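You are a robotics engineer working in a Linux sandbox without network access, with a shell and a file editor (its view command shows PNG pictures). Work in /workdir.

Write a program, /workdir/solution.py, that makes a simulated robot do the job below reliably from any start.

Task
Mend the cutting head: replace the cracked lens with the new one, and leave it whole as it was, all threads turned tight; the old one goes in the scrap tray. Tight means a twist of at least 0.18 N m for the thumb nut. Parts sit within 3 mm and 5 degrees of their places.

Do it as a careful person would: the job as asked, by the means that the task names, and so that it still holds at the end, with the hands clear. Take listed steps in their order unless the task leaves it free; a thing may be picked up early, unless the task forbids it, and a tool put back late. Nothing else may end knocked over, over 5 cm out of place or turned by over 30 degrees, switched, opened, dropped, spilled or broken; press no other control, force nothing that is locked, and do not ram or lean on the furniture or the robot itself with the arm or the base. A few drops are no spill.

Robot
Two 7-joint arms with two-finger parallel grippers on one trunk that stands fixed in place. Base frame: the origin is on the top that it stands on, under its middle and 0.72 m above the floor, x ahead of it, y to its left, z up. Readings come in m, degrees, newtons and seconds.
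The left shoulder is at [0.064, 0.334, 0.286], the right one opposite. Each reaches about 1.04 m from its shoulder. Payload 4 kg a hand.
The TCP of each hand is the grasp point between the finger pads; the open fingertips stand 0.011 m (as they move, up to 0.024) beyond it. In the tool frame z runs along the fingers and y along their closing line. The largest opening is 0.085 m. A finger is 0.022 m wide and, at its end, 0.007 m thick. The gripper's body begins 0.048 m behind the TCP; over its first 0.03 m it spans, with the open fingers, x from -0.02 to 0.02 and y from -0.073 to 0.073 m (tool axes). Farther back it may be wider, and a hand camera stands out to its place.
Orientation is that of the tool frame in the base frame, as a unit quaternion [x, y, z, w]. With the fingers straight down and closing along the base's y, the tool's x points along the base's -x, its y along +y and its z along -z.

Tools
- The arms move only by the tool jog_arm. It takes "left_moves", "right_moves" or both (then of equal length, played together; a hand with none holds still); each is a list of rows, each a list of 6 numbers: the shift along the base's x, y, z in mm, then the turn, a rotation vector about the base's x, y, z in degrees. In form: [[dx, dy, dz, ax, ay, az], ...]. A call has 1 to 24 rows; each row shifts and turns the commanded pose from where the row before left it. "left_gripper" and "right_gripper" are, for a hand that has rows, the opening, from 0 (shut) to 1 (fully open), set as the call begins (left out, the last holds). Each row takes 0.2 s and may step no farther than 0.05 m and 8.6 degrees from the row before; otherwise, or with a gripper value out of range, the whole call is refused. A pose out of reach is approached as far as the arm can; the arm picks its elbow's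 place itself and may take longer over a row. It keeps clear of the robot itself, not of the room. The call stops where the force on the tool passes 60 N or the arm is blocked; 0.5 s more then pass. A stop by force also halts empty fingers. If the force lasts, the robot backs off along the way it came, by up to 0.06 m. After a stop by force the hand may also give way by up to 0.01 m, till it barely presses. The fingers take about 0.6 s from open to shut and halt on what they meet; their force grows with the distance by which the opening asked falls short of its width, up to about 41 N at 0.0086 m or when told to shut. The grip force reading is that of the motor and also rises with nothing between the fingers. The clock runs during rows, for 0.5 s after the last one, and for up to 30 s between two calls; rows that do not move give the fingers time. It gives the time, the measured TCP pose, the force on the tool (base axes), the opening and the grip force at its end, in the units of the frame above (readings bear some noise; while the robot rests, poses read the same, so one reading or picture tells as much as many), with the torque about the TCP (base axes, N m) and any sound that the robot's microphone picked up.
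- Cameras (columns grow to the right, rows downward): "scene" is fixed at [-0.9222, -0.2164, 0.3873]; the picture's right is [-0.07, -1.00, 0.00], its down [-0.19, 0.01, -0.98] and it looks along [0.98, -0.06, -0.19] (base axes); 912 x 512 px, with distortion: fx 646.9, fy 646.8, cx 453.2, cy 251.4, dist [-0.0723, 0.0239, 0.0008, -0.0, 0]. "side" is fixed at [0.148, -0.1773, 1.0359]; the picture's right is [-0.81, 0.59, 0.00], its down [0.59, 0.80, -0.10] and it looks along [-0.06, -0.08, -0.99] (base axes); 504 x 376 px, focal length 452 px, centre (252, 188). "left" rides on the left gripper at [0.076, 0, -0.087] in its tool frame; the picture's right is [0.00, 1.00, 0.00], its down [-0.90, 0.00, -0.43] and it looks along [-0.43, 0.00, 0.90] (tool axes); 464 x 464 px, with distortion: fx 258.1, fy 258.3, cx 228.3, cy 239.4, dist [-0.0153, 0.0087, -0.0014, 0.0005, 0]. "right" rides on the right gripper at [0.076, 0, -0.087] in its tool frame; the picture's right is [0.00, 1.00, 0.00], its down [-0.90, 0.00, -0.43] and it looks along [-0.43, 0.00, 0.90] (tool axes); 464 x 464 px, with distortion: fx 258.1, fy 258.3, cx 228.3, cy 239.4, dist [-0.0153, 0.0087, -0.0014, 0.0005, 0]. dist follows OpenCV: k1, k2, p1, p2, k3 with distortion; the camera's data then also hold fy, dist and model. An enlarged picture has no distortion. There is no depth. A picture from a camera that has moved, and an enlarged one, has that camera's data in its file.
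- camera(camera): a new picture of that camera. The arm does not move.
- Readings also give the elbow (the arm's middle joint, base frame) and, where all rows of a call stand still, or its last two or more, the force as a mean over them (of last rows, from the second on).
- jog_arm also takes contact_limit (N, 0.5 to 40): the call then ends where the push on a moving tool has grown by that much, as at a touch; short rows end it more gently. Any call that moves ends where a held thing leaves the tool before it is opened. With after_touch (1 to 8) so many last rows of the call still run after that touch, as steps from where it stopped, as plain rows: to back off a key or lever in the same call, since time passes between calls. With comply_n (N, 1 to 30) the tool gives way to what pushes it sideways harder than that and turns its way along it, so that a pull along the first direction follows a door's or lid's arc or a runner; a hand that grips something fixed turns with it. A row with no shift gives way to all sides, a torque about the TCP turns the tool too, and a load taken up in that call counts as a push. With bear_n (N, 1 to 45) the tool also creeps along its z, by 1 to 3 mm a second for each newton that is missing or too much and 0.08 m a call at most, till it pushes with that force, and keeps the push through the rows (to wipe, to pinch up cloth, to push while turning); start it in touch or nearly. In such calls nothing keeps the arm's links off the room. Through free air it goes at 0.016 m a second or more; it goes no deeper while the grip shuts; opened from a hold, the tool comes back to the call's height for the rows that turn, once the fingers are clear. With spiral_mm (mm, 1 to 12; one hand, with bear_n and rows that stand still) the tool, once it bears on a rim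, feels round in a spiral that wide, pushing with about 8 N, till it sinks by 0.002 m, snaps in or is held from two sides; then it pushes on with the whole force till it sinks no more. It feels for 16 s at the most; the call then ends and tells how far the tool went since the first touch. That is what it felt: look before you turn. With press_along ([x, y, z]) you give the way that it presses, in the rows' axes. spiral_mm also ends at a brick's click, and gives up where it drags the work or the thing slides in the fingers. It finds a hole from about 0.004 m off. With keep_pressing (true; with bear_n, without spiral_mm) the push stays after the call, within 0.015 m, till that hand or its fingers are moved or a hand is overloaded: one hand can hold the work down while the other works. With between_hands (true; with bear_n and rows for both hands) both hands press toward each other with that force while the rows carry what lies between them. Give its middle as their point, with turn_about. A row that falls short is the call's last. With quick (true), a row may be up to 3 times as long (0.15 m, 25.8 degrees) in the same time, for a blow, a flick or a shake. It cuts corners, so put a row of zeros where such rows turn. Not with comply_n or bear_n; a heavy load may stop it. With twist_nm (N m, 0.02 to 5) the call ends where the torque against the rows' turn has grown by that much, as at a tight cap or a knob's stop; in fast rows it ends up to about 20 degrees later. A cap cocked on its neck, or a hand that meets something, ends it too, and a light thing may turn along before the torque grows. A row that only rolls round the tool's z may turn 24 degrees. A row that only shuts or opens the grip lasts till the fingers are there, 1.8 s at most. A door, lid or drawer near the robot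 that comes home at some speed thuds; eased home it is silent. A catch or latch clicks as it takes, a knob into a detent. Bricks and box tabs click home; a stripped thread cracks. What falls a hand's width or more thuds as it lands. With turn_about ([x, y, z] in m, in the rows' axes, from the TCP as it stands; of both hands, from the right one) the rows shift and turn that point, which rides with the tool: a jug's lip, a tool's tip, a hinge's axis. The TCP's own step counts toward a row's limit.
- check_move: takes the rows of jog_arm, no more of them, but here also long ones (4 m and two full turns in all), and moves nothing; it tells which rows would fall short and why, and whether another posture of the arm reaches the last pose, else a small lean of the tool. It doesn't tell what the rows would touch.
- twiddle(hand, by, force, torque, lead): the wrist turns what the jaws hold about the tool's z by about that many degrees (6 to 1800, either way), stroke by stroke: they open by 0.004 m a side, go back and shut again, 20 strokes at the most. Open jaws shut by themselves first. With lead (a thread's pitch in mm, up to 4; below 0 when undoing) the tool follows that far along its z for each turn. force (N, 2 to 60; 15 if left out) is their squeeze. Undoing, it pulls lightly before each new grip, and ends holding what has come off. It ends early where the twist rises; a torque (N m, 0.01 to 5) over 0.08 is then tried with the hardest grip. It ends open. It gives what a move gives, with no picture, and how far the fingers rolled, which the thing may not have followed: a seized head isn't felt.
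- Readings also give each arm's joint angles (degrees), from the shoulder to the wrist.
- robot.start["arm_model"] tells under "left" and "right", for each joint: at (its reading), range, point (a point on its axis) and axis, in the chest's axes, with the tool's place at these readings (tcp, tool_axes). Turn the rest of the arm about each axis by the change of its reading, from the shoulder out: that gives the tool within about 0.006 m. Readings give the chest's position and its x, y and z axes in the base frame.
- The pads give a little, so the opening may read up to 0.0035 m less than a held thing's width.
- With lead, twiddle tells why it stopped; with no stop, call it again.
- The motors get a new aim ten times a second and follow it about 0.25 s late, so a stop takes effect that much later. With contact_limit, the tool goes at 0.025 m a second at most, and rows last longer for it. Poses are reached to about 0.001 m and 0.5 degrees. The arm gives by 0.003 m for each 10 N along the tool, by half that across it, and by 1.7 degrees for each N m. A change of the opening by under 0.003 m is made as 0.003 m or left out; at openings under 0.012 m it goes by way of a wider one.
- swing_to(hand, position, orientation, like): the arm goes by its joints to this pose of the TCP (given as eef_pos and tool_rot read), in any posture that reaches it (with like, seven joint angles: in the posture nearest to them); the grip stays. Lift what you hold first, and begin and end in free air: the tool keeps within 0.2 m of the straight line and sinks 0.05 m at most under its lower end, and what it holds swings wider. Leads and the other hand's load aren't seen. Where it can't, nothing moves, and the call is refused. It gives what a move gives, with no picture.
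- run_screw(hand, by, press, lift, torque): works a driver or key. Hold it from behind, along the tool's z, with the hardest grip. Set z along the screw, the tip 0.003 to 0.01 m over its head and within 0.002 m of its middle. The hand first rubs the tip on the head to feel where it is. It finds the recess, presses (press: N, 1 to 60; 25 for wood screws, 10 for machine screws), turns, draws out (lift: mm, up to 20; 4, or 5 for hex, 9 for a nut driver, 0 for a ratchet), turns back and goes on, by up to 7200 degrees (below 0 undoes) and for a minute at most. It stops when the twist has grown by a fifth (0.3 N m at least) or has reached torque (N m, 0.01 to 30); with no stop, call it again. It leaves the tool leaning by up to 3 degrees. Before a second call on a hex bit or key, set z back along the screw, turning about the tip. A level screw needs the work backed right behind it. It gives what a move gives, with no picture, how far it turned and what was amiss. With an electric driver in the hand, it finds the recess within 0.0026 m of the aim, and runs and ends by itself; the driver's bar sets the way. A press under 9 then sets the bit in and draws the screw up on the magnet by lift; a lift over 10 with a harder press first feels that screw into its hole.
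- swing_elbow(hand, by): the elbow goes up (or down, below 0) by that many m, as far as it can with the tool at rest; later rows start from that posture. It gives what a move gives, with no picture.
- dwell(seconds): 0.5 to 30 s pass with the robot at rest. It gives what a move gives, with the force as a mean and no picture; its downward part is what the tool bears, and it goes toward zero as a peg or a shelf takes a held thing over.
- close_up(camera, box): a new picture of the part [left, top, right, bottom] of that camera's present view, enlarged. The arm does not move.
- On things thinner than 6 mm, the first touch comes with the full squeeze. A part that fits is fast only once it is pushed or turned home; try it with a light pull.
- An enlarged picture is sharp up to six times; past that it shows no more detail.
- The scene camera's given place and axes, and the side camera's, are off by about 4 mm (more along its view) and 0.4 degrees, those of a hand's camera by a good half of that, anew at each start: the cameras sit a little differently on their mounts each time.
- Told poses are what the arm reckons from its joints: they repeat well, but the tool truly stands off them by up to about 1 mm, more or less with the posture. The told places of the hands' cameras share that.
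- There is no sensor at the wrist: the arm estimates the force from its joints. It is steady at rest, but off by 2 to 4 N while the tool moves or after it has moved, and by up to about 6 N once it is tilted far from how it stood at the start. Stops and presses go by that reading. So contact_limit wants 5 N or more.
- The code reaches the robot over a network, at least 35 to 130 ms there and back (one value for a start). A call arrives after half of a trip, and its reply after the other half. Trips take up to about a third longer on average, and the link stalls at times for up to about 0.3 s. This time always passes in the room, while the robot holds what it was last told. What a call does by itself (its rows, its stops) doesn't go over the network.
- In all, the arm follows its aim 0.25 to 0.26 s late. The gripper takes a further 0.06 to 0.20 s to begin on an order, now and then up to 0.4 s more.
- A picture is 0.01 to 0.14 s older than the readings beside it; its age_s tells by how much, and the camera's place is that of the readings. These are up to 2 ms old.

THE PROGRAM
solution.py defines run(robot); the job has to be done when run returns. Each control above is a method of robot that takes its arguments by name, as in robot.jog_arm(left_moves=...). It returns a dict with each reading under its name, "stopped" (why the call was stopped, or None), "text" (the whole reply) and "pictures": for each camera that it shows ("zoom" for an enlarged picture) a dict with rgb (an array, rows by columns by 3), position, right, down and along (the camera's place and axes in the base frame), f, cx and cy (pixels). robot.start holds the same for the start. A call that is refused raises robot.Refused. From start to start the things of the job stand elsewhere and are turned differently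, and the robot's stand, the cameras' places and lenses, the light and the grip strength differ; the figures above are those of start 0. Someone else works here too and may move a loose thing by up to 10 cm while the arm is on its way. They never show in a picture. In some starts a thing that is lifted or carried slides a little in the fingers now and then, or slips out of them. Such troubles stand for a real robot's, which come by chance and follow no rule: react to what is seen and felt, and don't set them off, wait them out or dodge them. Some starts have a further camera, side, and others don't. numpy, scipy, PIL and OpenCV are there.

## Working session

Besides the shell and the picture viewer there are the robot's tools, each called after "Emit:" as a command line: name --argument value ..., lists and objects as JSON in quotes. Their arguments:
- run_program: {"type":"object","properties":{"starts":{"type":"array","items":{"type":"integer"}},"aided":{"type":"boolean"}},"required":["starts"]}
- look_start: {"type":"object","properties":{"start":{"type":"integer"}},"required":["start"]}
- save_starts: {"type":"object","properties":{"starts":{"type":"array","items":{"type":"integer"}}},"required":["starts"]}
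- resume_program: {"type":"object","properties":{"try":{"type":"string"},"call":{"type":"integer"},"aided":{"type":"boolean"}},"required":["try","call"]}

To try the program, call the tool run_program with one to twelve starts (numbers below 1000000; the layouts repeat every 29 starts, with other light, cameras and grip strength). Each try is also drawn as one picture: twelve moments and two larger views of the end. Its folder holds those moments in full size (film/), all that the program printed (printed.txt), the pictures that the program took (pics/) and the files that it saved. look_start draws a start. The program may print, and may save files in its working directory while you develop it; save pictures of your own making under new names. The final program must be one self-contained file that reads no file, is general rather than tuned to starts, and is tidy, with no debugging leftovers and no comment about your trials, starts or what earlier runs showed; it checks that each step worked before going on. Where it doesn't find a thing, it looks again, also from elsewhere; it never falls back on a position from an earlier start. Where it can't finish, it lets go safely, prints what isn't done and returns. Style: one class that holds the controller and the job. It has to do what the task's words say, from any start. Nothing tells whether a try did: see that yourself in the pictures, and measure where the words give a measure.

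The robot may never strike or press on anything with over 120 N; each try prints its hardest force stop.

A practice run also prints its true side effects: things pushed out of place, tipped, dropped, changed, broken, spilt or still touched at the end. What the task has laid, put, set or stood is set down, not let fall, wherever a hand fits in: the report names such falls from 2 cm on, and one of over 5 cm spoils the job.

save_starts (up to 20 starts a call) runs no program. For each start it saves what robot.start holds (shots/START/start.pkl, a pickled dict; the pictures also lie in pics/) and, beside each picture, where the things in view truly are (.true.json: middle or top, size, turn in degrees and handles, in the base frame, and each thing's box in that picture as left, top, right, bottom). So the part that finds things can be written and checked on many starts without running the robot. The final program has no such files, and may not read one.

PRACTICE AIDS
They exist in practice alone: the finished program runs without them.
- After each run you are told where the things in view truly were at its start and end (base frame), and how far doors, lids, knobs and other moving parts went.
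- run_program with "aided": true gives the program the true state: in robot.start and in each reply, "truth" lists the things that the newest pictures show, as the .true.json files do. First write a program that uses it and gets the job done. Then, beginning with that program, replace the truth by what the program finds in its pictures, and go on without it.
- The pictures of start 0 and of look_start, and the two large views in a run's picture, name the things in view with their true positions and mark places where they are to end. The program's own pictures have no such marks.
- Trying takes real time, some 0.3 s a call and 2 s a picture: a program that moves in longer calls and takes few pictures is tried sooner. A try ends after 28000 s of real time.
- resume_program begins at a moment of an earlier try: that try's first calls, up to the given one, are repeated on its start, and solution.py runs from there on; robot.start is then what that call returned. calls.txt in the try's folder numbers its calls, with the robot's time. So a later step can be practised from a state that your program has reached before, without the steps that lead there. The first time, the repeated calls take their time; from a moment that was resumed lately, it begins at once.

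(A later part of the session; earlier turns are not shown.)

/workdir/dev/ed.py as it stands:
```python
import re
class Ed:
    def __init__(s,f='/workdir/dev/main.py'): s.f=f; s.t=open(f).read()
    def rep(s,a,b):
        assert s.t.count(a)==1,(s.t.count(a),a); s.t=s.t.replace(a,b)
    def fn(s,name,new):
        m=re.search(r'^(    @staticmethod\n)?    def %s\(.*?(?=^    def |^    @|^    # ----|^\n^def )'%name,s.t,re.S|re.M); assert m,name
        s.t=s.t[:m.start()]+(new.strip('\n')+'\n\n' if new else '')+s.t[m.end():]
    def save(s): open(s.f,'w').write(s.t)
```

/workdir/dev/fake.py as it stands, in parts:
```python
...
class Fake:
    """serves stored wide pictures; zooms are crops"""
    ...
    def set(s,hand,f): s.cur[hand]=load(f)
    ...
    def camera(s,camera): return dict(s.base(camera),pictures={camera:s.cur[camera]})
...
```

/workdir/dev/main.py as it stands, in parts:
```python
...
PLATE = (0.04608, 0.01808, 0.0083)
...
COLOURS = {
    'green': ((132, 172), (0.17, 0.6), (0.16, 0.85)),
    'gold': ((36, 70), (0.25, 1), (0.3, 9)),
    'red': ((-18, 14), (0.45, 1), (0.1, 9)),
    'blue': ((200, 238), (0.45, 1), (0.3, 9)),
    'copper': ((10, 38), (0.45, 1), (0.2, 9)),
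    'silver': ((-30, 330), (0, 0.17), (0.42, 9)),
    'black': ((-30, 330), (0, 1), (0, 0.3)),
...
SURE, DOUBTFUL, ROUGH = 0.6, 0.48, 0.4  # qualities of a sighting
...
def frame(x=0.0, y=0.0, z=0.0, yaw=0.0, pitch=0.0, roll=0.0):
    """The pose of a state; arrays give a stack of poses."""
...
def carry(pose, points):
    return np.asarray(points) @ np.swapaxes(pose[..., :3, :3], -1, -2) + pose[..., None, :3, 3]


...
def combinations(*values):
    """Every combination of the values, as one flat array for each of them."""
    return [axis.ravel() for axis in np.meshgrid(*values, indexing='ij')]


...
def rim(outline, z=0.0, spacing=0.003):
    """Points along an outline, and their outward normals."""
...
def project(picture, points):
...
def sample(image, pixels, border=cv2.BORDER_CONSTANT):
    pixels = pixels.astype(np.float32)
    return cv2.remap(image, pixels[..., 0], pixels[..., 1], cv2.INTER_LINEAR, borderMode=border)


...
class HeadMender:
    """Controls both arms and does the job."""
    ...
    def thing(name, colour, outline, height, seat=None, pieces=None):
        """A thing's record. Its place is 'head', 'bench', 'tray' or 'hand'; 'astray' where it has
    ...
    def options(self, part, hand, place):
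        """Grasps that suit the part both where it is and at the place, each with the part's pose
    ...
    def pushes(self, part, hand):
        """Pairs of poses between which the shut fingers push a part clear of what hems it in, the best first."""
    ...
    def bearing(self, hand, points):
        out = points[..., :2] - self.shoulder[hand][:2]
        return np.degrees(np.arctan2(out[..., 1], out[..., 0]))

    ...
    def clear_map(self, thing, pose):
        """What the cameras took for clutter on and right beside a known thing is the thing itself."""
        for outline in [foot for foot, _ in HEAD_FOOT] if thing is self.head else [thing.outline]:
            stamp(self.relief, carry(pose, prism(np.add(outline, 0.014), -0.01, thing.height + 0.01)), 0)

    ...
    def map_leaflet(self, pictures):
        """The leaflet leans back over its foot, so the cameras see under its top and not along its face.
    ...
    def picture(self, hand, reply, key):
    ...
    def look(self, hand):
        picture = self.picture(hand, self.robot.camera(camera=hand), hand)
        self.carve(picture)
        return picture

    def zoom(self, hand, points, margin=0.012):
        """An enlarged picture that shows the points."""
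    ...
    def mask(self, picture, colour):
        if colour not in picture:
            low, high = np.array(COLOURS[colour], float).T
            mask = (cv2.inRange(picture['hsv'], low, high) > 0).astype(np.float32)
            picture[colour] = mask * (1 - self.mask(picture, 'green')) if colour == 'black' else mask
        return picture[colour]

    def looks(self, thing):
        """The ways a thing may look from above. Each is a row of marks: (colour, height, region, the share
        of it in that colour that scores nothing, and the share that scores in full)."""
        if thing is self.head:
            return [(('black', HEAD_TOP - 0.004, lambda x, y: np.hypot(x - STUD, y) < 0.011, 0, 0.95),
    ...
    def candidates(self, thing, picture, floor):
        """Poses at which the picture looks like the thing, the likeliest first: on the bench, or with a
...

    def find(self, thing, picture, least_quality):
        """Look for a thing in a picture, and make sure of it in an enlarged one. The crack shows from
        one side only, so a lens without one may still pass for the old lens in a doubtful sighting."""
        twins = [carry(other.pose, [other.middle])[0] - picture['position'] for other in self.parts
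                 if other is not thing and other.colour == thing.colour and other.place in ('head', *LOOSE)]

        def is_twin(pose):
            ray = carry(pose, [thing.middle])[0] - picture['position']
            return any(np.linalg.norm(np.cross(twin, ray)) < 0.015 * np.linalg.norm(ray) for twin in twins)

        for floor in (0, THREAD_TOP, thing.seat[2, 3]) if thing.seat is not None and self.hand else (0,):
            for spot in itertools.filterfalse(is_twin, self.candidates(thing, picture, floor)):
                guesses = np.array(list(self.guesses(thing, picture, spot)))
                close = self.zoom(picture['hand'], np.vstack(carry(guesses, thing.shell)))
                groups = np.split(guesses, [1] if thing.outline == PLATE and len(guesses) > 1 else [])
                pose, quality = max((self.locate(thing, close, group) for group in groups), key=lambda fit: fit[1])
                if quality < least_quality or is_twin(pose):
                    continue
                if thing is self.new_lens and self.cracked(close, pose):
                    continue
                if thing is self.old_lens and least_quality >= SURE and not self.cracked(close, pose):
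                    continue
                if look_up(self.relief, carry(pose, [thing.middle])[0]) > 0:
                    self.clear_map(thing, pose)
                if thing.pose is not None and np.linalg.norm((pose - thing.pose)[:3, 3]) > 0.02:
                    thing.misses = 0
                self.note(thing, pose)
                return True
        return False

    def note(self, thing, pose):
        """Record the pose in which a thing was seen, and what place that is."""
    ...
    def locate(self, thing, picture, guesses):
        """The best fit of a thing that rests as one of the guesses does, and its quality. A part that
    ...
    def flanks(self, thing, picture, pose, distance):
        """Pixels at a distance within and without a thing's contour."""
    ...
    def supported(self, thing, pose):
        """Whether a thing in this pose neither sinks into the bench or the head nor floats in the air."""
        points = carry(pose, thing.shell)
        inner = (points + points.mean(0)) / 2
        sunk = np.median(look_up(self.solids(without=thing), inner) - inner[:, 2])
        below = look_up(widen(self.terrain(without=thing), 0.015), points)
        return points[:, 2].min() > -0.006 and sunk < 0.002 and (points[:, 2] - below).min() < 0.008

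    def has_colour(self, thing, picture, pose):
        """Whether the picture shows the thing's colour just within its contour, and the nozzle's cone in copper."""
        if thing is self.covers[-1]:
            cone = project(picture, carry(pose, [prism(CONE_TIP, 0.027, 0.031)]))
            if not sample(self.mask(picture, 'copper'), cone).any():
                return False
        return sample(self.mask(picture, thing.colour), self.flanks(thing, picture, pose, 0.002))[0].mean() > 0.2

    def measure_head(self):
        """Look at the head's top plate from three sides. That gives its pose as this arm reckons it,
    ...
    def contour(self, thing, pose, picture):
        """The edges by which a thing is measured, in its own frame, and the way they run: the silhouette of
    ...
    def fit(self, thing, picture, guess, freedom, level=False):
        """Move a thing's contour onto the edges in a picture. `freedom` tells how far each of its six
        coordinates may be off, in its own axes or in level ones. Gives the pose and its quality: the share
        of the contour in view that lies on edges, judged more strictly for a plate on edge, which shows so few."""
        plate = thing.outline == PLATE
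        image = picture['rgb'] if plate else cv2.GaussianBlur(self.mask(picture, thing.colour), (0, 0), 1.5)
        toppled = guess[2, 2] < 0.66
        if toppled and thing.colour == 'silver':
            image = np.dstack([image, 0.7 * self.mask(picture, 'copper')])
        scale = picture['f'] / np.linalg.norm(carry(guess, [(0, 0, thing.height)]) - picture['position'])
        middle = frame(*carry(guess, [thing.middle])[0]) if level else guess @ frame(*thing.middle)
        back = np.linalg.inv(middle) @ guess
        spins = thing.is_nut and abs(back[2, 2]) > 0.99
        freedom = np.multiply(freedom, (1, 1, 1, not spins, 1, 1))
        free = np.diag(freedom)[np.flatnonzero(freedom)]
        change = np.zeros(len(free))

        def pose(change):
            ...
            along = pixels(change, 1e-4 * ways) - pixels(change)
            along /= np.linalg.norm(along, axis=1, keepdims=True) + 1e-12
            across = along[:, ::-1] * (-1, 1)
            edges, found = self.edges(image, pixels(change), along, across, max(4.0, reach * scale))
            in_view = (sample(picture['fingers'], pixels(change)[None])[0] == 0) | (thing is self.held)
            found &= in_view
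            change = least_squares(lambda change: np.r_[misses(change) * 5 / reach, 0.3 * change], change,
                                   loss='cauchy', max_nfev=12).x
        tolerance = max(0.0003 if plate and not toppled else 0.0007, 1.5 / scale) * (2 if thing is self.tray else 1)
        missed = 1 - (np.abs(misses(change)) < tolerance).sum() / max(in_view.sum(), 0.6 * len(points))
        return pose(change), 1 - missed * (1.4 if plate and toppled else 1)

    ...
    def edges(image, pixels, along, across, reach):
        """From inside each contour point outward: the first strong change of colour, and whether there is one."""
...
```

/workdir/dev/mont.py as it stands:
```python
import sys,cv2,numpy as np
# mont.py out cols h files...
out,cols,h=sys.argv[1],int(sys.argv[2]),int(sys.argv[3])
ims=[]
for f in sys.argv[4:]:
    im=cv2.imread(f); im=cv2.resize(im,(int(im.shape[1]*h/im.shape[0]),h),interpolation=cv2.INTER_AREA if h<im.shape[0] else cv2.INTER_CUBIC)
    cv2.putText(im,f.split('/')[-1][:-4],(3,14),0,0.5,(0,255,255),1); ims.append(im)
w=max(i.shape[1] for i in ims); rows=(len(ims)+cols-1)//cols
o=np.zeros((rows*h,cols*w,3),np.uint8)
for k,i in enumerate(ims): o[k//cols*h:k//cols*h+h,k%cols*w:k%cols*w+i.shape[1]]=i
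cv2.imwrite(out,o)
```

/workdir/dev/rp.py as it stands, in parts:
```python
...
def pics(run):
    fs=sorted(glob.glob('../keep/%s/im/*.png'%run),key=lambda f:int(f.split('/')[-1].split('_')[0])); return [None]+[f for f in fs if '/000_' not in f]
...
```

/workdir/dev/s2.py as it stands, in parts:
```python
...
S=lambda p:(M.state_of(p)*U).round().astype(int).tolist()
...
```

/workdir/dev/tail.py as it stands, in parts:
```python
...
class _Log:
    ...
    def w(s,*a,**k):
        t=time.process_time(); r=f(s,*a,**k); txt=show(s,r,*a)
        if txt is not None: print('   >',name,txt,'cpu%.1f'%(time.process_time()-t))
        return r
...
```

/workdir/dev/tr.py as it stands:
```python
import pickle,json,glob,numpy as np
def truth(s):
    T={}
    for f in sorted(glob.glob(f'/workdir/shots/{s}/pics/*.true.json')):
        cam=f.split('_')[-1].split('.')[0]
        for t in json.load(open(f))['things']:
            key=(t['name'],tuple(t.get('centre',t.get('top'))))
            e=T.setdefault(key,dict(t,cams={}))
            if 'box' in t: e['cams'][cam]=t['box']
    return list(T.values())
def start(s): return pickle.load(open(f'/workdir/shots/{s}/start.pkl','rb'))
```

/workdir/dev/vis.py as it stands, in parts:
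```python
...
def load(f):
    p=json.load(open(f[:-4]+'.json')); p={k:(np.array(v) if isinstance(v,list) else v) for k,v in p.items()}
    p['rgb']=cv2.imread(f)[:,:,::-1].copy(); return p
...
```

View /tmp/m.png

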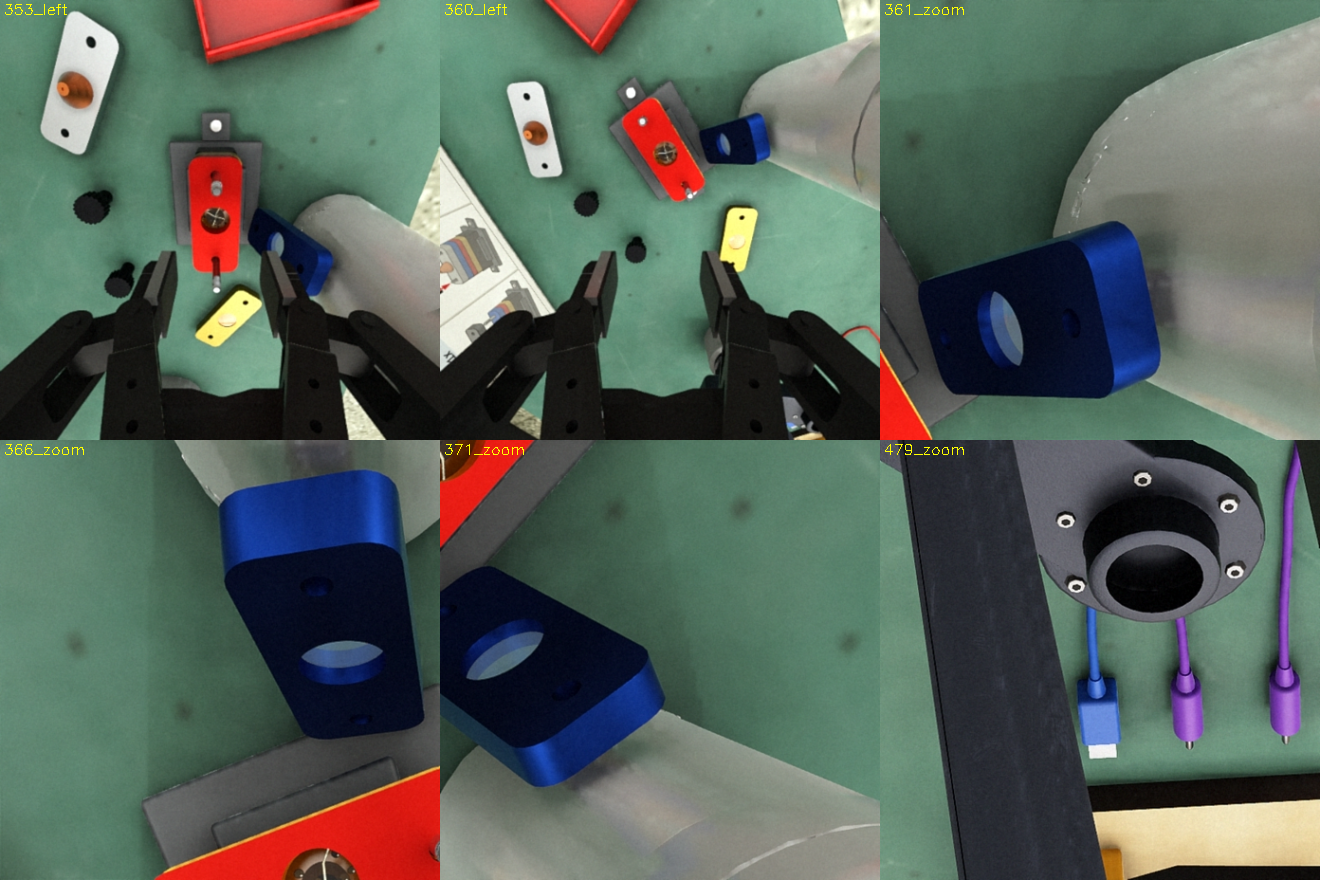

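```bash
cd /workdir; grep -H "^Stopped" runs/0[2-4]*/log.txt runs/0[2-4]*/printed.txt | cut -c6-120; grep -l "left the tool" runs/0[2-4]*/log.txt | wc -l; ls -d runs/0[2-4]*/log.txt | wc -l; cat dev/res.py; cat dev/pic.py; cat dev/rp.py | head -40
```

```text
022_start140/log.txt:Stopped: neither hand gets at the second thumb nut.
027_start156/log.txt:Stopped: the second thumb nut would not go to the bench.
029_start168/log.txt:Stopped: the nozzle block would not go to the bench.
032_start1003/printed.txt:Stopped: the window cell would not go to the head.
045_start50018/printed.txt:Stopped: the window cell is nowhere to be seen.
22
80
"""python3 res.py RUN CALL: builds a solution.py that carries on from that call, its state rebuilt from the log"""
from s2 import *
import zlib,base64
run,call=sys.argv[1],int(sys.argv[2])
r,m,fs=setup(run); log=open('../runs/%s/log.txt'%run).read(); log=log[:re.search(r'^#%d .*'%call,log,re.M).end()]
U=np.array([1e3,1e3,1e3,1,1,1]); V=lambda s:M.frame(*np.array(s.split(),float)/U)
g=re.findall(r'measure_head \[(.*?)\] cam',log); m.head.pose=V(g[-1])
for th in m.parts+[m.tray]:
    g=[x for x in re.findall(r'locate p\d+ %s \[(.*?)\] q([\d.]+)'%th.name,log) if float(x[1])>.45]
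    if g: m.note(th,V(g[-1][0]))
    elif th.place=='head': th.pose=m.head.pose@th.seat
    if th.is_nut: th.tight=th.place=='head'
lost=re.findall(r'> approach (.*?) ->',log)[-1]; h,st=re.findall(r'\ds (\w) \S+ \[(.*?)\]',log)[-1]
th=[p for p in m.parts if p.name==lost][0]; th.place=None; th.pose=V(st)@M.frame(z=-.0265)
m.hand='left' if h=='l' else 'right'
st=dict(things=[(t.place,t.pose.tolist(),t.tight) for t in m.parts+[m.tray,m.head]],
  plain=dict(hand=m.hand,fitter=m.fitter,head_measured_by=m.fitter,folded={M.OTHER[m.hand]:float(np.clip(-M.SIDE[M.OTHER[m.hand]]*m.bearing(M.OTHER[m.hand],m.head.pose[:3,3]),-25,40))},rest={k:[18,0,0,75,0,105,-8] for k in M.SIDE}),
  maps={k:getattr(m,k).astype(np.float32).tobytes() for k in('relief','bench','crest')},
  dicts={k:{a:b.tolist() for a,b in getattr(m,k).items()} for k in('balance','camera_error')},building='approach new lens' in log, only=sys.argv[3:] and lost)
src=open('main.py').read()+open('tail.py').read()+'''
import pickle,zlib,base64
_S=pickle.loads(zlib.decompress(base64.b64decode(%r)))
def _survey(s):
    for t,(pl,po,ti) in zip(s.parts+[s.tray,s.head],_S['things']): t.place,t.pose,t.tight=pl,np.array(po),ti
    s.__dict__.update(_S['plain'])
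    for k,v in _S['maps'].items(): setattr(s,k,np.frombuffer(v,np.float32).reshape(CELLS).copy())
    for k,v in _S['dicts'].items(): setattr(s,k,{a:np.float32(b) for a,b in v.items()})
    s.robot.start['pictures']={h:s.robot._r.camera(camera=h)['pictures'][h] for h in SIDE}; s.robot.p=2; s.release()
HeadMender.survey=_survey; HeadMender.choose_hand=lambda s:None
_b=HeadMender.bring
HeadMender.bring=lambda s,p,pl:None if (_S['building'] and pl=='bench') or (_S['only'] and (p.name!=_S['only'] or (not _S['building'] and pl=='head'))) else _b(s,p,pl)
'''%base64.b64encode(zlib.compress(pickle.dumps(st)))
open('../solution.py','w').write(src); print([(t.name,t.place) for t in m.parts])
import sys,glob,subprocess
run=sys.argv[1]; fs=sorted(glob.glob('/workdir/runs/%s/pics/*.png'%run),key=lambda f:int(f.split('/')[-1].split('_')[0])); fs=[f for f in fs if '/000_' not in f]
sel=[fs[int(k)-1] if int(k)>0 else fs[int(k)] for k in sys.argv[2:]]
print(len(fs),[f.split('/')[-1] for f in sel])
subprocess.run(['python3','/workdir/dev/mont.py','/tmp/m.png',str(min(3,len(sel))),'400']+sel)
"""replay of logged locate calls"""
from s2 import *
import os
def pics(run):
    fs=sorted(glob.glob('../keep/%s/im/*.png'%run),key=lambda f:int(f.split('/')[-1].split('_')[0])); return [None]+[f for f in fs if '/000_' not in f]
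def cases(run):
    r,m,_=setup(run); P=pics(run); width={'l':.0852,'r':.0852}; hand=None
    for l in open('../runs/%s/log.txt'%run):
        g=re.match(r'#\d+ \d+s (\w) .* w([\d.]+) ',l)
        if g: width[g.group(1)]=float(g.group(2))/1e3
        g=re.match(r'#\d+ pic (\d+) (\w+) (\S+)',l)
        if g:
            n,hand,who=int(g.group(1)),g.group(2),g.group(3); r.set(hand,P[n]); m.reading[hand+'_width']=width[hand[0]]
            if 'zoom' in who:
                st=last[hand[0]]; pose=V(st); m.reading[hand+'_eef_pos']=pose[:3,3]; m.reading[hand+'_tool_rot']=Rotation.from_matrix(pose[:3,:3]*(1,-1,-1)).as_quat()
                pic=m.picture(hand,dict(pictures={'zoom':r.cur[hand]}),'zoom')
            else: pic=m.picture(hand,r.camera(hand),hand)
        g=re.match(r'#\d+ \d+s (\w) \S+ \[(.*?)\]',l)
        if g: last={**locals().get('last',{}),g.group(1):g.group(2)}; last.setdefault('r',g.group(2))
        g=re.match(r' +> locate p(\d+) (.*?) \[(.*?)\] q([-\d.]+) (?:TRUE \[(.*?)\] z(\S+) yaw(\S+) tilt(\d+))?',l)
        if g and n>9:
            th=[t for t in m.parts+[m.tray,m.head] if t.name==g.group(2)][0]
            yield m,pic,n,who,th,V(g.group(3)),float(g.group(4)),g.groups()[4:]
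            if float(g.group(4))>.6: m.note(th,V(g.group(3)))
```

```bash
cd /workdir/dev; cat s2.py fake.py | head -70; sed -n '/    def pushes/,/    def handiest/p' main.py
```

```text
"""state rebuilt from map0.png and the log"""
from fake import *
import re
U=np.array([1e3,1e3,1e3,1,1,1]); V=lambda s:M.frame(*np.array(s.split(),float)/U)
S=lambda p:(M.state_of(p)*U).round().astype(int).tolist()
LUT=cv2.applyColorMap(np.arange(256,dtype=np.uint8)[:,None],cv2.COLORMAP_JET)[:,0].astype(int)
def setup(run):
    L=int(run.split('start')[1])%29; r=Fake(L); m=M.HeadMender(r); log=open('../runs/%s/log.txt'%run).read()
    im=cv2.imread('../runs/%s/map0.png'%run)[::-1,::-1].astype(int); key=lambda a:a[...,0]*65536+a[...,1]*256+a[...,2]
    d=dict(zip(key(LUT),range(256))); h=np.vectorize(lambda k:d.get(k,-1))(key(im))
    m.bench=(h>=0).astype(np.float32); m.relief=np.where(h>=0,(h/255)**2*.3,.275).astype(np.float32)
    for th in (m.head,m.tray,m.new_lens):
        g=[x for x in re.findall(r'locate p\d+ %s \[(.*?)\] q([\d.]+)'%th.name,log) if float(x[1])>=.4]; m.note(th,V(g[0][0]))
    for part in (m.old_lens,*m.covers,*m.nuts): part.place,part.pose='head',m.head.pose@part.seat
    m.relief[M.widen(m.solids(),.006)>0]=0; m.crest=M.widen(m.clutter(),.06)
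    g=re.search(r'(\w) follow<travel.*\n(?:.*\n)*?.*measure_head \[(.*?)\] cam \[(.*?)\]',log); m.hand=m.fitter='left' if g.group(1)=='l' else 'right'
    m.head.pose=V(g.group(2)); m.camera_error[m.hand]=np.array(g.group(3).split(),float)/1e3
    for part in (m.old_lens,*m.covers,*m.nuts): part.pose=m.head.pose@part.seat
    return r,m,None
import numpy as np, cv2, json, glob, pickle, time, sys
import main as M
from vis import load
from tr import truth,start
from scipy.spatial.transform import Rotation
np.set_printoptions(precision=3,suppress=True,linewidth=200)
class Fake:
    """serves stored wide pictures; zooms are crops"""
    Refused=KeyError
    def __init__(s,L): s.start=start(L); s.cur={}
    def set(s,hand,f): s.cur[hand]=load(f)
    def base(s,hand):
        p=s.cur[hand]; y=p['right']; z=0.902*p['along']-0.432*p['down']; x=np.cross(y,z); R=np.c_[x,y,z]
        return {hand+'_eef_pos':p['position']-R@[.076,0,-.087],hand+'_tool_rot':Rotation.from_matrix(R).as_quat(),hand+'_joint angles':[0]*7}
    def camera(s,camera): return dict(s.base(camera),pictures={camera:s.cur[camera]})
    def close_up(s,camera,box):
        p=dict(s.cur[camera]); k=464/(box[2]-box[0])
        p['rgb']=cv2.warpAffine(p['rgb'],np.array([[k,0,-k*box[0]],[0,k,-k*box[1]]]),(464,464),flags=cv2.INTER_CUBIC)
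        p['f']*=k;p['fy']*=k;p['cx']=(p['cx']-box[0])*k;p['cy']=(p['cy']-box[1])*k
        return dict(s.base(camera),pictures={'zoom':p})
    def pushes(self, part, hand):
        """Pairs of poses between which the shut fingers push a part clear of what hems it in, the best first."""
        points, middle = carry(part.pose, part.shell), carry(part.pose, [part.middle])[0]
        bottom, top = points[:, 2].min(), points[:, 2].max()
        others = self.terrain(without=part)
        room = distance_transform_edt((others < bottom + 0.003) & (self.bench > 0)) * CELL
        angle, back, tip, yaw, pitch = combinations(
            np.radians(np.arange(0, 360, 7.5)), [0.025, 0.033, 0.045, 0.06, 0.068], [0.004, 0.012, 0.024],
            np.arange(0, 360, 30), [0, 25, -25])
        way = np.c_[np.cos(angle), np.sin(angle), 0 * angle]
        tip = bottom + tip + 0.011 * np.sin(np.radians(np.abs(pitch)))
        start = frame(*(middle - back[:, None] * way)[:, :2].T, tip, yaw, pitch) @ frame(z=FINGERTIP)
        end = frame(*PUSH * way.T) @ start
        gap = look_up(room, points[::3] + 0.75 * PUSH * way[:, None]).min(1)
        good = (tip < top - 0.002) & (gap > 0.004) & self.in_reach(hand, start, 0.006) & self.in_reach(hand, end, 0.006)
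        shut = self.hand_model(0)
        for poses, hand_points, heights in ((start, shut, self.terrain()), (end, shut, others),
                                            ((start + end) / 2, shut, others),
                                            (frame(z=2 * OVER_BENCH) @ end, self.hand_points, others)):
            good[good] = self.clearance(poses[good], hand_points, heights) > 0
        cost = back + tip - 2 * np.minimum(gap, 0.04) + 0.0001 * np.abs(self.wrist_turn(hand, start))
        return [(start[k], end[k]) for k in np.flatnonzero(good)[np.argsort(cost[good])][:24:3]]

    def handiest(self, hand, poses, grasp, heights):
```

```bash
cd /workdir/dev; mkdir -p ../keep/045_start50018; cp -r ../runs/045_start50018/pics ../keep/045_start50018/im; cat > e_.py <<'E'
from ed import Ed
e=Ed()
e.rep("""    'blue': ((200, 238), (0.45, 1), (0.3, 9)),
""","""    'blue': ((200, 238), (0.45, 1), (0.3, 9)),
    'shaded blue': ((200, 250), (0.6, 1), (0.08, 9)),
""")
e.rep("""            picture[colour] = mask * (1 - self.mask(picture, 'green')) if colour == 'black' else mask
        return picture[colour]
""",'''            picture[colour] = mask * (1 - self.mask(picture, 'green')) if colour == 'black' else mask
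        return picture[colour]

    def tint(self, thing, picture):
        """Where the picture shows a thing's colour, in light or in shade."""
        return np.max([self.mask(picture, colour) for colour in COLOURS if colour.endswith(thing.colour)], axis=0)
''')
e.rep("""        return sample(self.mask(picture, thing.colour), self.flanks(thing, picture, pose, 0.002))[0].mean() > 0.2
""","""        return sample(self.tint(thing, picture), self.flanks(thing, picture, pose, 0.002))[0].mean() > 0.2
""")
e.rep("""    def find(self, thing, picture, least_quality):
""",'''    def props(self, plate, picture, spot):
        """The ways in which a plate seen at a spot may stand on one end, propped up by something: those
        at which the rim of its face best follows the picture's edges."""
        def match(poses, gap):
            within, without = (project(picture, carry(poses, points + way * normals)) for way in (-gap, gap))
            step = np.linalg.norm(sample(shades, within) - sample(shades, without), axis=-1)
            return (np.minimum(step, 0.25) * sample(tint, within)).mean(-1)

        points, normals = rim(PLATE, plate.height, 0.008)
        shades, tint = np.sqrt(picture['rgb']), self.tint(plate, picture)
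        eye = picture['position']
        ray = carry(spot, [plate.middle])[0] - eye
        found = []
        for yaw, pitch in itertools.product(range(0, 360, 20), (30, 45, 60, 75)):
            pose = frame(yaw=yaw, pitch=pitch) @ frame(*-plate.middle)
            middle = eye - ray * (carry(pose, plate.shell)[:, 2].min() + eye[2]) / ray[2]
            for step, count, turns in ((0.006, 7, [0]), (0.003, 1, [-7, 0, 7]), (0.0015, 1, [-3, 0, 3])):
                shifts = step * np.arange(-count, count + 1)
                x, y, spin, lean = combinations(shifts, shifts, turns, turns)
                poses = frame(middle[0] + x, middle[1] + y, middle[2], yaw + spin, pitch + lean) @ frame(*-plate.middle)
                scores = match(poses, 0.001 + step / 2)
                k = scores.argmax()
                middle, yaw, pitch = middle + (x[k], y[k], 0), yaw + spin[k], pitch + lean[k]
            found.append((scores[k], poses[k]))
        return np.array([pose for _, pose in sorted(found, key=lambda pair: -pair[0])[:4]])

    def find(self, thing, picture, least_quality):
''')
e.save()
E
python3 e_.py; cat > p1.py <<'E'
from s2 import *
P='../keep/045_start50018/im/'
def build():
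    r=Fake(50018%29); m=M.HeadMender(r); pics=[]
    for f in '005_left 007_right 012_left 013_right 016_left 017_right'.split():
        h=f[4:]; r.set(h,P+f+'.png'); pics.append(m.look(h))
    for th,s in ((m.head,'177 -276 0 -45 0 0'),(m.tray,'291 -432 0 -31 0 0'),(m.new_lens,'61 -179 0 99 0 0')): m.note(th,V(s)); m.clear_map(th,th.pose)
    m.map_leaflet(pics)
    m.hand=m.fitter=m.head_measured_by='left'; m.reading['left_width']=m.reading['right_width']=.044
    for part in (m.old_lens,*m.covers,*m.nuts): part.place,part.pose='head',m.head.pose@part.seat
    seq=iter([('025_left','026_zoom'),('029_left','030_zoom'),('034_left','035_zoom')]); z={}
    def travel(v): a,z['z']=next(seq); r.set('left',P+a+'.png'); return True
    m.travel=travel; m.zoom=lambda h,p:m.picture(h,dict(pictures={'zoom':load(P+z['z']+'.png')}),'zoom'); m.measure_head(); del m.travel,m.zoom
    for th,s in ((m.covers[2],'312 -264 0 -75 0 0'),(m.nuts[0],'251 -201 0 0 0 0'),(m.nuts[1],'187 -150 0 0 0 0')): m.note(th,V(s)); th.tight=not th.is_nut
    m.covers[1].place=None
    return r,m
if __name__=='__main__':
    r,m=build(); w=m.covers[1]; print(S(m.head.pose),m.camera_error)
    for f,z in (('353_left',0),('357_left',0),('360_left',361),('365_left',366),('370_left',371),('376_left',377),('381_left',382),('456_right',457),('466_right',467)):
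        h=f[4:]; r.set(h,P+f+'.png'); pic=m.picture(h,r.camera(h),h)
        for spot in list(m.candidates(w,pic,0))[:1]:
            t=time.time(); g=m.props(w,pic,spot); t=time.time()-t
            close=m.picture(h,dict(pictures={'zoom':load(P+'%d_zoom.png'%z)}),'zoom')
            pose,q=m.locate(w,close,g)
            print(f,[S(p@M.frame(*w.middle)) for p in g[:2]],'%.1fs'%t,'->',S(pose@M.frame(*w.middle)),round(q,2))
E
python3 p1.py
```

```text
[177, -276, 0, -45, 0, 0] {'left': array([-0.   ,  0.001, -0.   ])}
360_left [[116, -296, 43, 167, 63, 0], [119, -297, 46, 37, 68, 0]] 0.1s -> [116, -296, 47, 168, 63, 0] 0.11
365_left [[117, -302, 43, 50, 70, 0], [117, -302, 46, 50, 71, 0]] 0.2s -> [122, -296, 51, 48, 73, 17] 0.63
370_left [[119, -300, 46, 30, 82, 0], [120, -297, 46, 36, 78, 0]] 0.1s -> [119, -301, 51, 34, 82, 0] 0.31
376_left [[118, -301, 46, 47, 71, 0], [121, -300, 46, 50, 75, 0]] 0.1s -> [126, -294, 41, 48, 75, 0] 0.24
381_left [[117, -301, 43, 43, 70, 0], [119, -301, 46, 50, 75, 0]] 0.1s -> [106, -307, 51, -163, 71, 0] 0.16
456_right [[-141, 156, 37, 143, 42, 0], [-157, 166, 28, 137, 26, 0]] 0.1s -> [-95, 124, 28, 142, 26, 0] 0.0
466_right [[119, -305, 46, 47, 68, 0], [119, -305, 46, 50, 72, 0]] 0.1s -> [122, -302, 46, 48, 72, 0] 0.28
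```

```bash
cd /workdir/dev; cat > e_.py <<'E'
from ed import Ed
e=Ed()
e.fn('props','''    def props(self, plate, picture, spot):
        """The ways in which a plate seen at a spot may stand on one end, propped up by something: those
        at which the rim of its face best follows the picture's edges."""
        def best(middles, gap):
            within, without = (project(picture, carry(middles, points - plate.middle + way * normals))
                               for way in (-gap, gap))
            step = np.linalg.norm(sample(shades, within) - sample(shades, without), axis=-1)
            scores = (np.minimum(step, 0.2) * sample(tint, within)).mean(-1)
            return scores.max(), middles[scores.argmax()]

        points, normals = rim(PLATE, plate.height, 0.008)
        shades, tint = np.sqrt(picture['rgb']), self.tint(plate, picture)
        eye = picture['position']
        ray = carry(spot, [plate.middle])[0] - eye
        shifts = frame(*combinations(*[np.linspace(-0.042, 0.042, 15)] * 2))
        found = []
        for yaw, pitch in itertools.product(range(0, 360, 20), (30, 45, 60, 75)):
            height = -carry(frame(pitch=pitch), plate.shell - plate.middle)[:, 2].min()
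            found.append(best(shifts @ frame(*eye + ray * (height - eye[2]) / ray[2], yaw, pitch), 0.004))
        nudges = np.column_stack(combinations(*[(0, -1, 1)] * 6)) * np.repeat((1, 2000), 3)
        for step, kept in ((0.003, 20), (0.003, 12), (0.0015, 8), (0.0015, 6), (0.0007, 3)):
            found = [best(middle @ frame(*step * nudges.T), 0.001 + step / 2)
                     for _, middle in sorted(found, key=lambda pair: -pair[0])[:kept]]
        return np.array([middle for _, middle in found]) @ frame(*-plate.middle)
''')
e.save()
E
python3 e_.py; cat > p2.py <<'E'
from p1 import *
r,m=build(); w=m.covers[1]; ims=[]
for f,z in (('360_left',361),('365_left',366),('370_left',371),('376_left',377),('381_left',382),('466_right',467)):
    h=f[4:]; r.set(h,P+f+'.png'); pic=m.picture(h,r.camera(h),h)
    for spot in list(m.candidates(w,pic,0))[:1]:
        t=time.time(); g=m.props(w,pic,spot); t=time.time()-t
        close=m.picture(h,dict(pictures={'zoom':load(P+'%d_zoom.png'%z)}),'zoom')
        fits=[m.fit(w,close,x,(.02,.02,.02,20,20,20)) for x in g]
        pose,q=max(fits,key=lambda f:f[1]); p2,q2=m.locate(w,close,g)
        print(f,S(g[0]@M.frame(*w.middle)),'%.1fs'%t,'->',S(pose@M.frame(*w.middle)),[round(f[1],2) for f in fits],m.supported(w,pose),m.has_colour(w,close,pose),'locate',S(p2@M.frame(*w.middle)),round(q2,2))
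        im=(np.sqrt(close['rgb'])[...,::-1]*255).astype(np.uint8).copy()
        for u in M.project(close,M.carry(pose,m.contour(w,pose,close)[0])): cv2.circle(im,(int(u[0]),int(u[1])),2,(0,0,255),-1)
        ims.append(cv2.resize(im,(360,360)))
cv2.imwrite('/tmp/m.png',np.vstack([np.hstack(ims[:3]),np.hstack(ims[3:])]))
E
python3 p2.py
```

```text
360_left [119, -296, 41, 46, 73, 16] 0.2s -> [122, -295, 51, 48, 73, 16] [np.float64(0.63), np.float64(0.35), np.float64(0.32)] True True locate [122, -295, 51, 48, 73, 16] 0.63
365_left [117, -300, 47, 40, 66, 10] 0.2s -> [122, -296, 51, 48, 73, 17] [np.float64(0.26), np.float64(0.63), np.float64(0.3)] True True locate [122, -296, 51, 48, 73, 17] 0.63
370_left [121, -296, 44, 42, 74, 12] 0.2s -> [122, -295, 51, 49, 73, 18] [np.float64(0.32), np.float64(0.32), np.float64(0.3)] True True locate [121, -298, 46, 48, 75, 15] 0.26
376_left [116, -300, 40, 43, 66, 11] 0.2s -> [119, -298, 56, 43, 66, 12] [np.float64(0.44), np.float64(0.44), np.float64(0.38)] True True locate [119, -298, 50, 43, 67, 10] 0.28
381_left [116, -300, 45, 45, 67, 13] 0.2s -> [122, -296, 50, 48, 73, 17] [np.float64(0.43), np.float64(0.43), np.float64(0.67)] True True locate [122, -296, 51, 47, 74, 14] 0.56
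466_right [117, -306, 51, 42, 72, 5] 0.2s -> [120, -303, 73, 52, 79, 20] [np.float64(0.43), np.float64(0.24), np.float64(0.44)] True True locate [123, -300, 50, 48, 80, 19] 0.31
```

View /tmp/m.png

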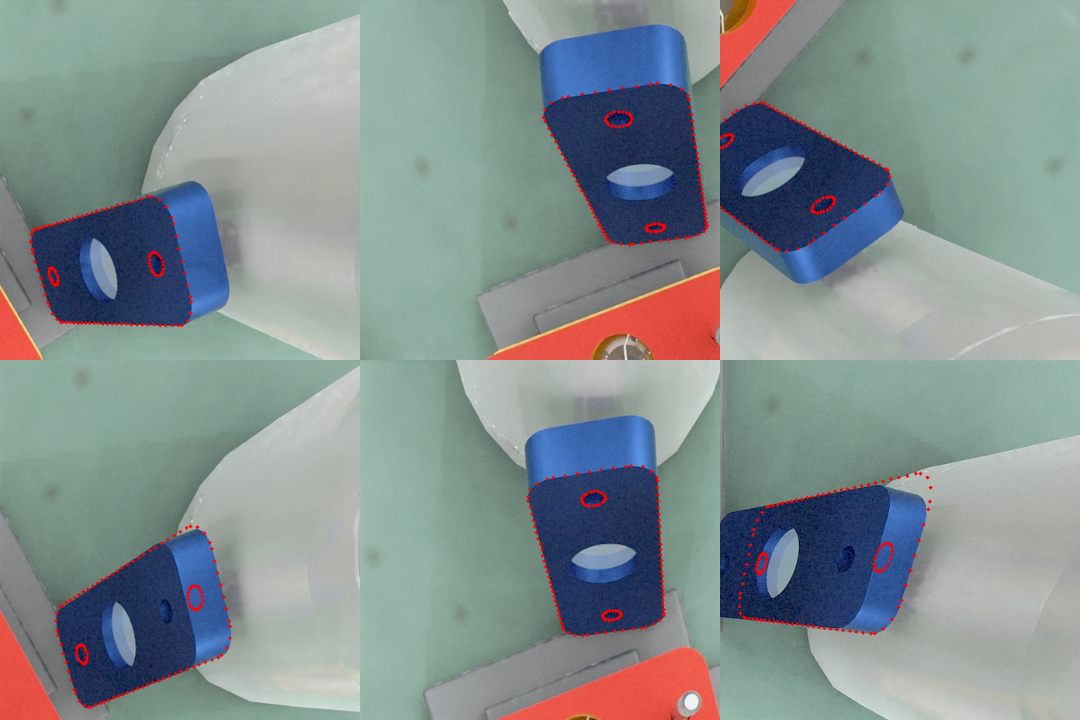

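```bash
cd /workdir/dev; cat > e_.py <<'E'
from ed import Ed
e=Ed()
e.rep("""        toppled = guess[2, 2] < 0.66
        if toppled and thing.colour == 'silver':
            image = np.dstack([image, 0.7 * self.mask(picture, 'copper')])
""","""        on_edge = plate and abs(guess[2, 1]) > 0.75
        if on_edge and thing.colour == 'silver':
            image = np.dstack([image, 0.7 * self.mask(picture, 'copper')])
        if plate and abs(guess[2, 0]) > 0.6:
            image = 1.5 * np.sqrt(image)
""")
e.rep("0.0003 if plate and not toppled else","0.0003 if plate and not on_edge else")
e.rep("(1.4 if plate and toppled else 1)","(1.4 if on_edge else 1)")
e.rep("""                if quality < least_quality or is_twin(pose):
                    continue
""","""                if quality < least_quality and len(groups) > 1 and not floor:
                    pose, quality = self.propped(thing, picture, spot)
                if quality < least_quality or is_twin(pose):
                    continue
""")
e.rep("""    def find(self, thing, picture, least_quality):
""",'''    def propped(self, plate, picture, spot):
        """The best fit of a propped plate, and its quality; only a sure sighting counts."""
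        guesses = self.props(plate, picture, spot)
        close = self.zoom(picture['hand'], np.vstack(carry(guesses, plate.shell)))
        pose, quality = max((self.locate(plate, close, [guess]) for guess in guesses), key=lambda fit: fit[1])
        return pose, quality * (quality > SURE)

    def find(self, thing, picture, least_quality):
''')
e.save()
E
python3 e_.py; python3 p2.py | sed 's/np.float64//g'; cat > p3.py <<'E'
from p1 import *
r,m=build(); w=m.covers[1]
m.note(w,V('122 -296 51 48 73 17')@M.frame(*-w.middle)); print(w.place)
for h in M.SIDE:
    for pl in('bench','head'):
        print(h,pl,[(S(g),S(p@g)) for g,p in m.options(w,h,pl)][:4])
    print(h,'push',[(S(a),S(b)[:2]) for a,b in m.pushes(w,h)][:3])
E
python3 p3.py
```

```text
360_left [119, -296, 41, 46, 73, 16] 0.2s -> [122, -295, 51, 48, 73, 16] [(0.92), (0.48), (0.48)] True True locate [122, -295, 51, 48, 73, 16] 0.92
365_left [117, -300, 47, 40, 66, 10] 0.2s -> [122, -296, 51, 48, 73, 17] [(0.48), (0.98), (0.48)] True True locate [122, -296, 51, 48, 73, 17] 0.98
370_left [121, -296, 44, 42, 74, 12] 0.2s -> [122, -295, 50, 48, 73, 17] [(0.78), (0.77), (0.54)] True True locate [122, -296, 51, 47, 75, 15] 0.75
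376_left [116, -300, 40, 43, 66, 11] 0.2s -> [118, -300, 70, 50, 75, 18] [(0.54), (0.54), (0.56)] True True locate [119, -298, 50, 43, 67, 10] 0.44
381_left [116, -300, 45, 45, 67, 13] 0.2s -> [122, -296, 50, 48, 73, 17] [(0.6), (0.6), (0.97)] True True locate [122, -296, 51, 47, 74, 14] 0.82
466_right [117, -306, 51, 42, 72, 5] 0.2s -> [117, -304, 55, 104, 86, 69] [(0.5), (0.64), (0.5)] True True locate [124, -299, 54, 48, 73, 17] 0.82
astray
left bench [([-38, 0, 30, 0, -30, 0], [134, -293, 94, 36, 44, 7])]
left head []
left push [([173, -350, 54, 0, 25, 0], [140, -306])]
right bench [([-38, 0, 30, 0, -30, 0], [134, -293, 94, 36, 44, 7])]
right head [([-38, 0, 30, 0, -30, 0], [134, -293, 94, 36, 44, 7])]
right push []
```

```bash
cd /workdir/dev; cat > e_.py <<'E'
from ed import Ed
e=Ed()
e.rep("its quality; only a sure sighting counts.","its quality; with so much freedom, only a close fit counts.")
e.rep("quality * (quality > SURE)","quality * (quality > CLOSE)")
e.rep("SURE, DOUBTFUL, ROUGH = 0.6, 0.48, 0.4","CLOSE, SURE, DOUBTFUL, ROUGH = 0.72, 0.6, 0.48, 0.4")
e.save()
E
python3 e_.py; cat > p4.py <<'E'
from p1 import *
import zlib,base64
r,m=build(); w=m.covers[1]; w.pose=m.head.pose@M.frame(z=.11)
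st=dict(things=[(t.place,t.pose.tolist(),t.tight) for t in m.parts+[m.tray,m.head]],
  plain=dict(hand='left',fitter='left',head_measured_by='left',folded={'right':float(np.clip(m.bearing('right',m.head.pose[:3,3]),-25,40))},rest={k:[18,0,0,75,0,105,-8] for k in M.SIDE}),
  maps={k:getattr(m,k).astype(np.float32).tobytes() for k in('relief','bench','crest','leaflet')},
  dicts={k:{a:b.tolist() for a,b in getattr(m,k).items()} for k in('balance','camera_error')},building=False, only=None)
t=open('res.py').read(); t=t[t.index("import pickle,zlib,base64\n_S"):t.index("'''%base64")].replace("s.robot.p=2;","s.robot.p=2; s.leaflet=s.leaflet>0;")
open('../solution.py','w').write(open('main.py').read()+open('tail.py').read()+'\n'+t%base64.b64encode(zlib.compress(pickle.dumps(st))))
E
python3 p4.py; sed -n 304,313p ../runs/045_start50018/calls.txt
```

```text
304 388.5 s close_up
305 388.8 s check_move
306 390.9 s jog_arm
307 391.7 s jog_arm
308 394.4 s jog_arm
309 395.9 s jog_arm
310 398.1 s jog_arm
311 399.2 s jog_arm
312 399.3 s close_up
313 399.6 s camera
```

Emit:
resume_program --try "045_start50018" --call 311

```text
start 50018: the program ran to its end; ended at 1071 s after 548 calls; force stops 0; side effects: none; picture: runs/046_start50018/film.png
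truly, at the start (base frame, m): new lens middle [0.061, -0.179, 0.006], turned 99.0 degrees; spacer plate middle [0.177, -0.276, 0.053], turned -45.0 degrees; window cell middle [0.177, -0.276, 0.064], turned -45.0 degrees; nozzle block middle [0.177, -0.276, 0.086], turned -45.0 degrees; thumb nut middle [0.153, -0.252, 0.101], turned -45.0 degrees; thumb nut middle [0.201, -0.3, 0.101], turned -45.0 degrees; cracked lens middle [0.177, -0.276, 0.042], turned -45.0 degrees; scrap top [0.291, -0.432, 0.004], turned -31.0 degrees; leaflet middle [0.471, -0.122, 0.133], turned -60.0 degrees; scrap tray middle [0.291, -0.432, 0.015], turned -31.0 degrees
truly, at the end (base frame, m): new lens middle [0.177, -0.276, 0.042], turned 135.0 degrees; spacer plate middle [0.177, -0.276, 0.053], turned -45.0 degrees; window cell middle [0.177, -0.276, 0.064], turned -45.0 degrees; nozzle block middle [0.177, -0.275, 0.086], turned -45.0 degrees; thumb nut middle [0.201, -0.3, 0.101], turned -149.0 degrees; thumb nut middle [0.153, -0.252, 0.101], turned -123.0 degrees; cracked lens middle [0.281, -0.427, 0.01], turned 120.0 degrees; scrap top [0.291, -0.432, 0.004], turned -31.0 degrees
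The cutting head is mended.
```

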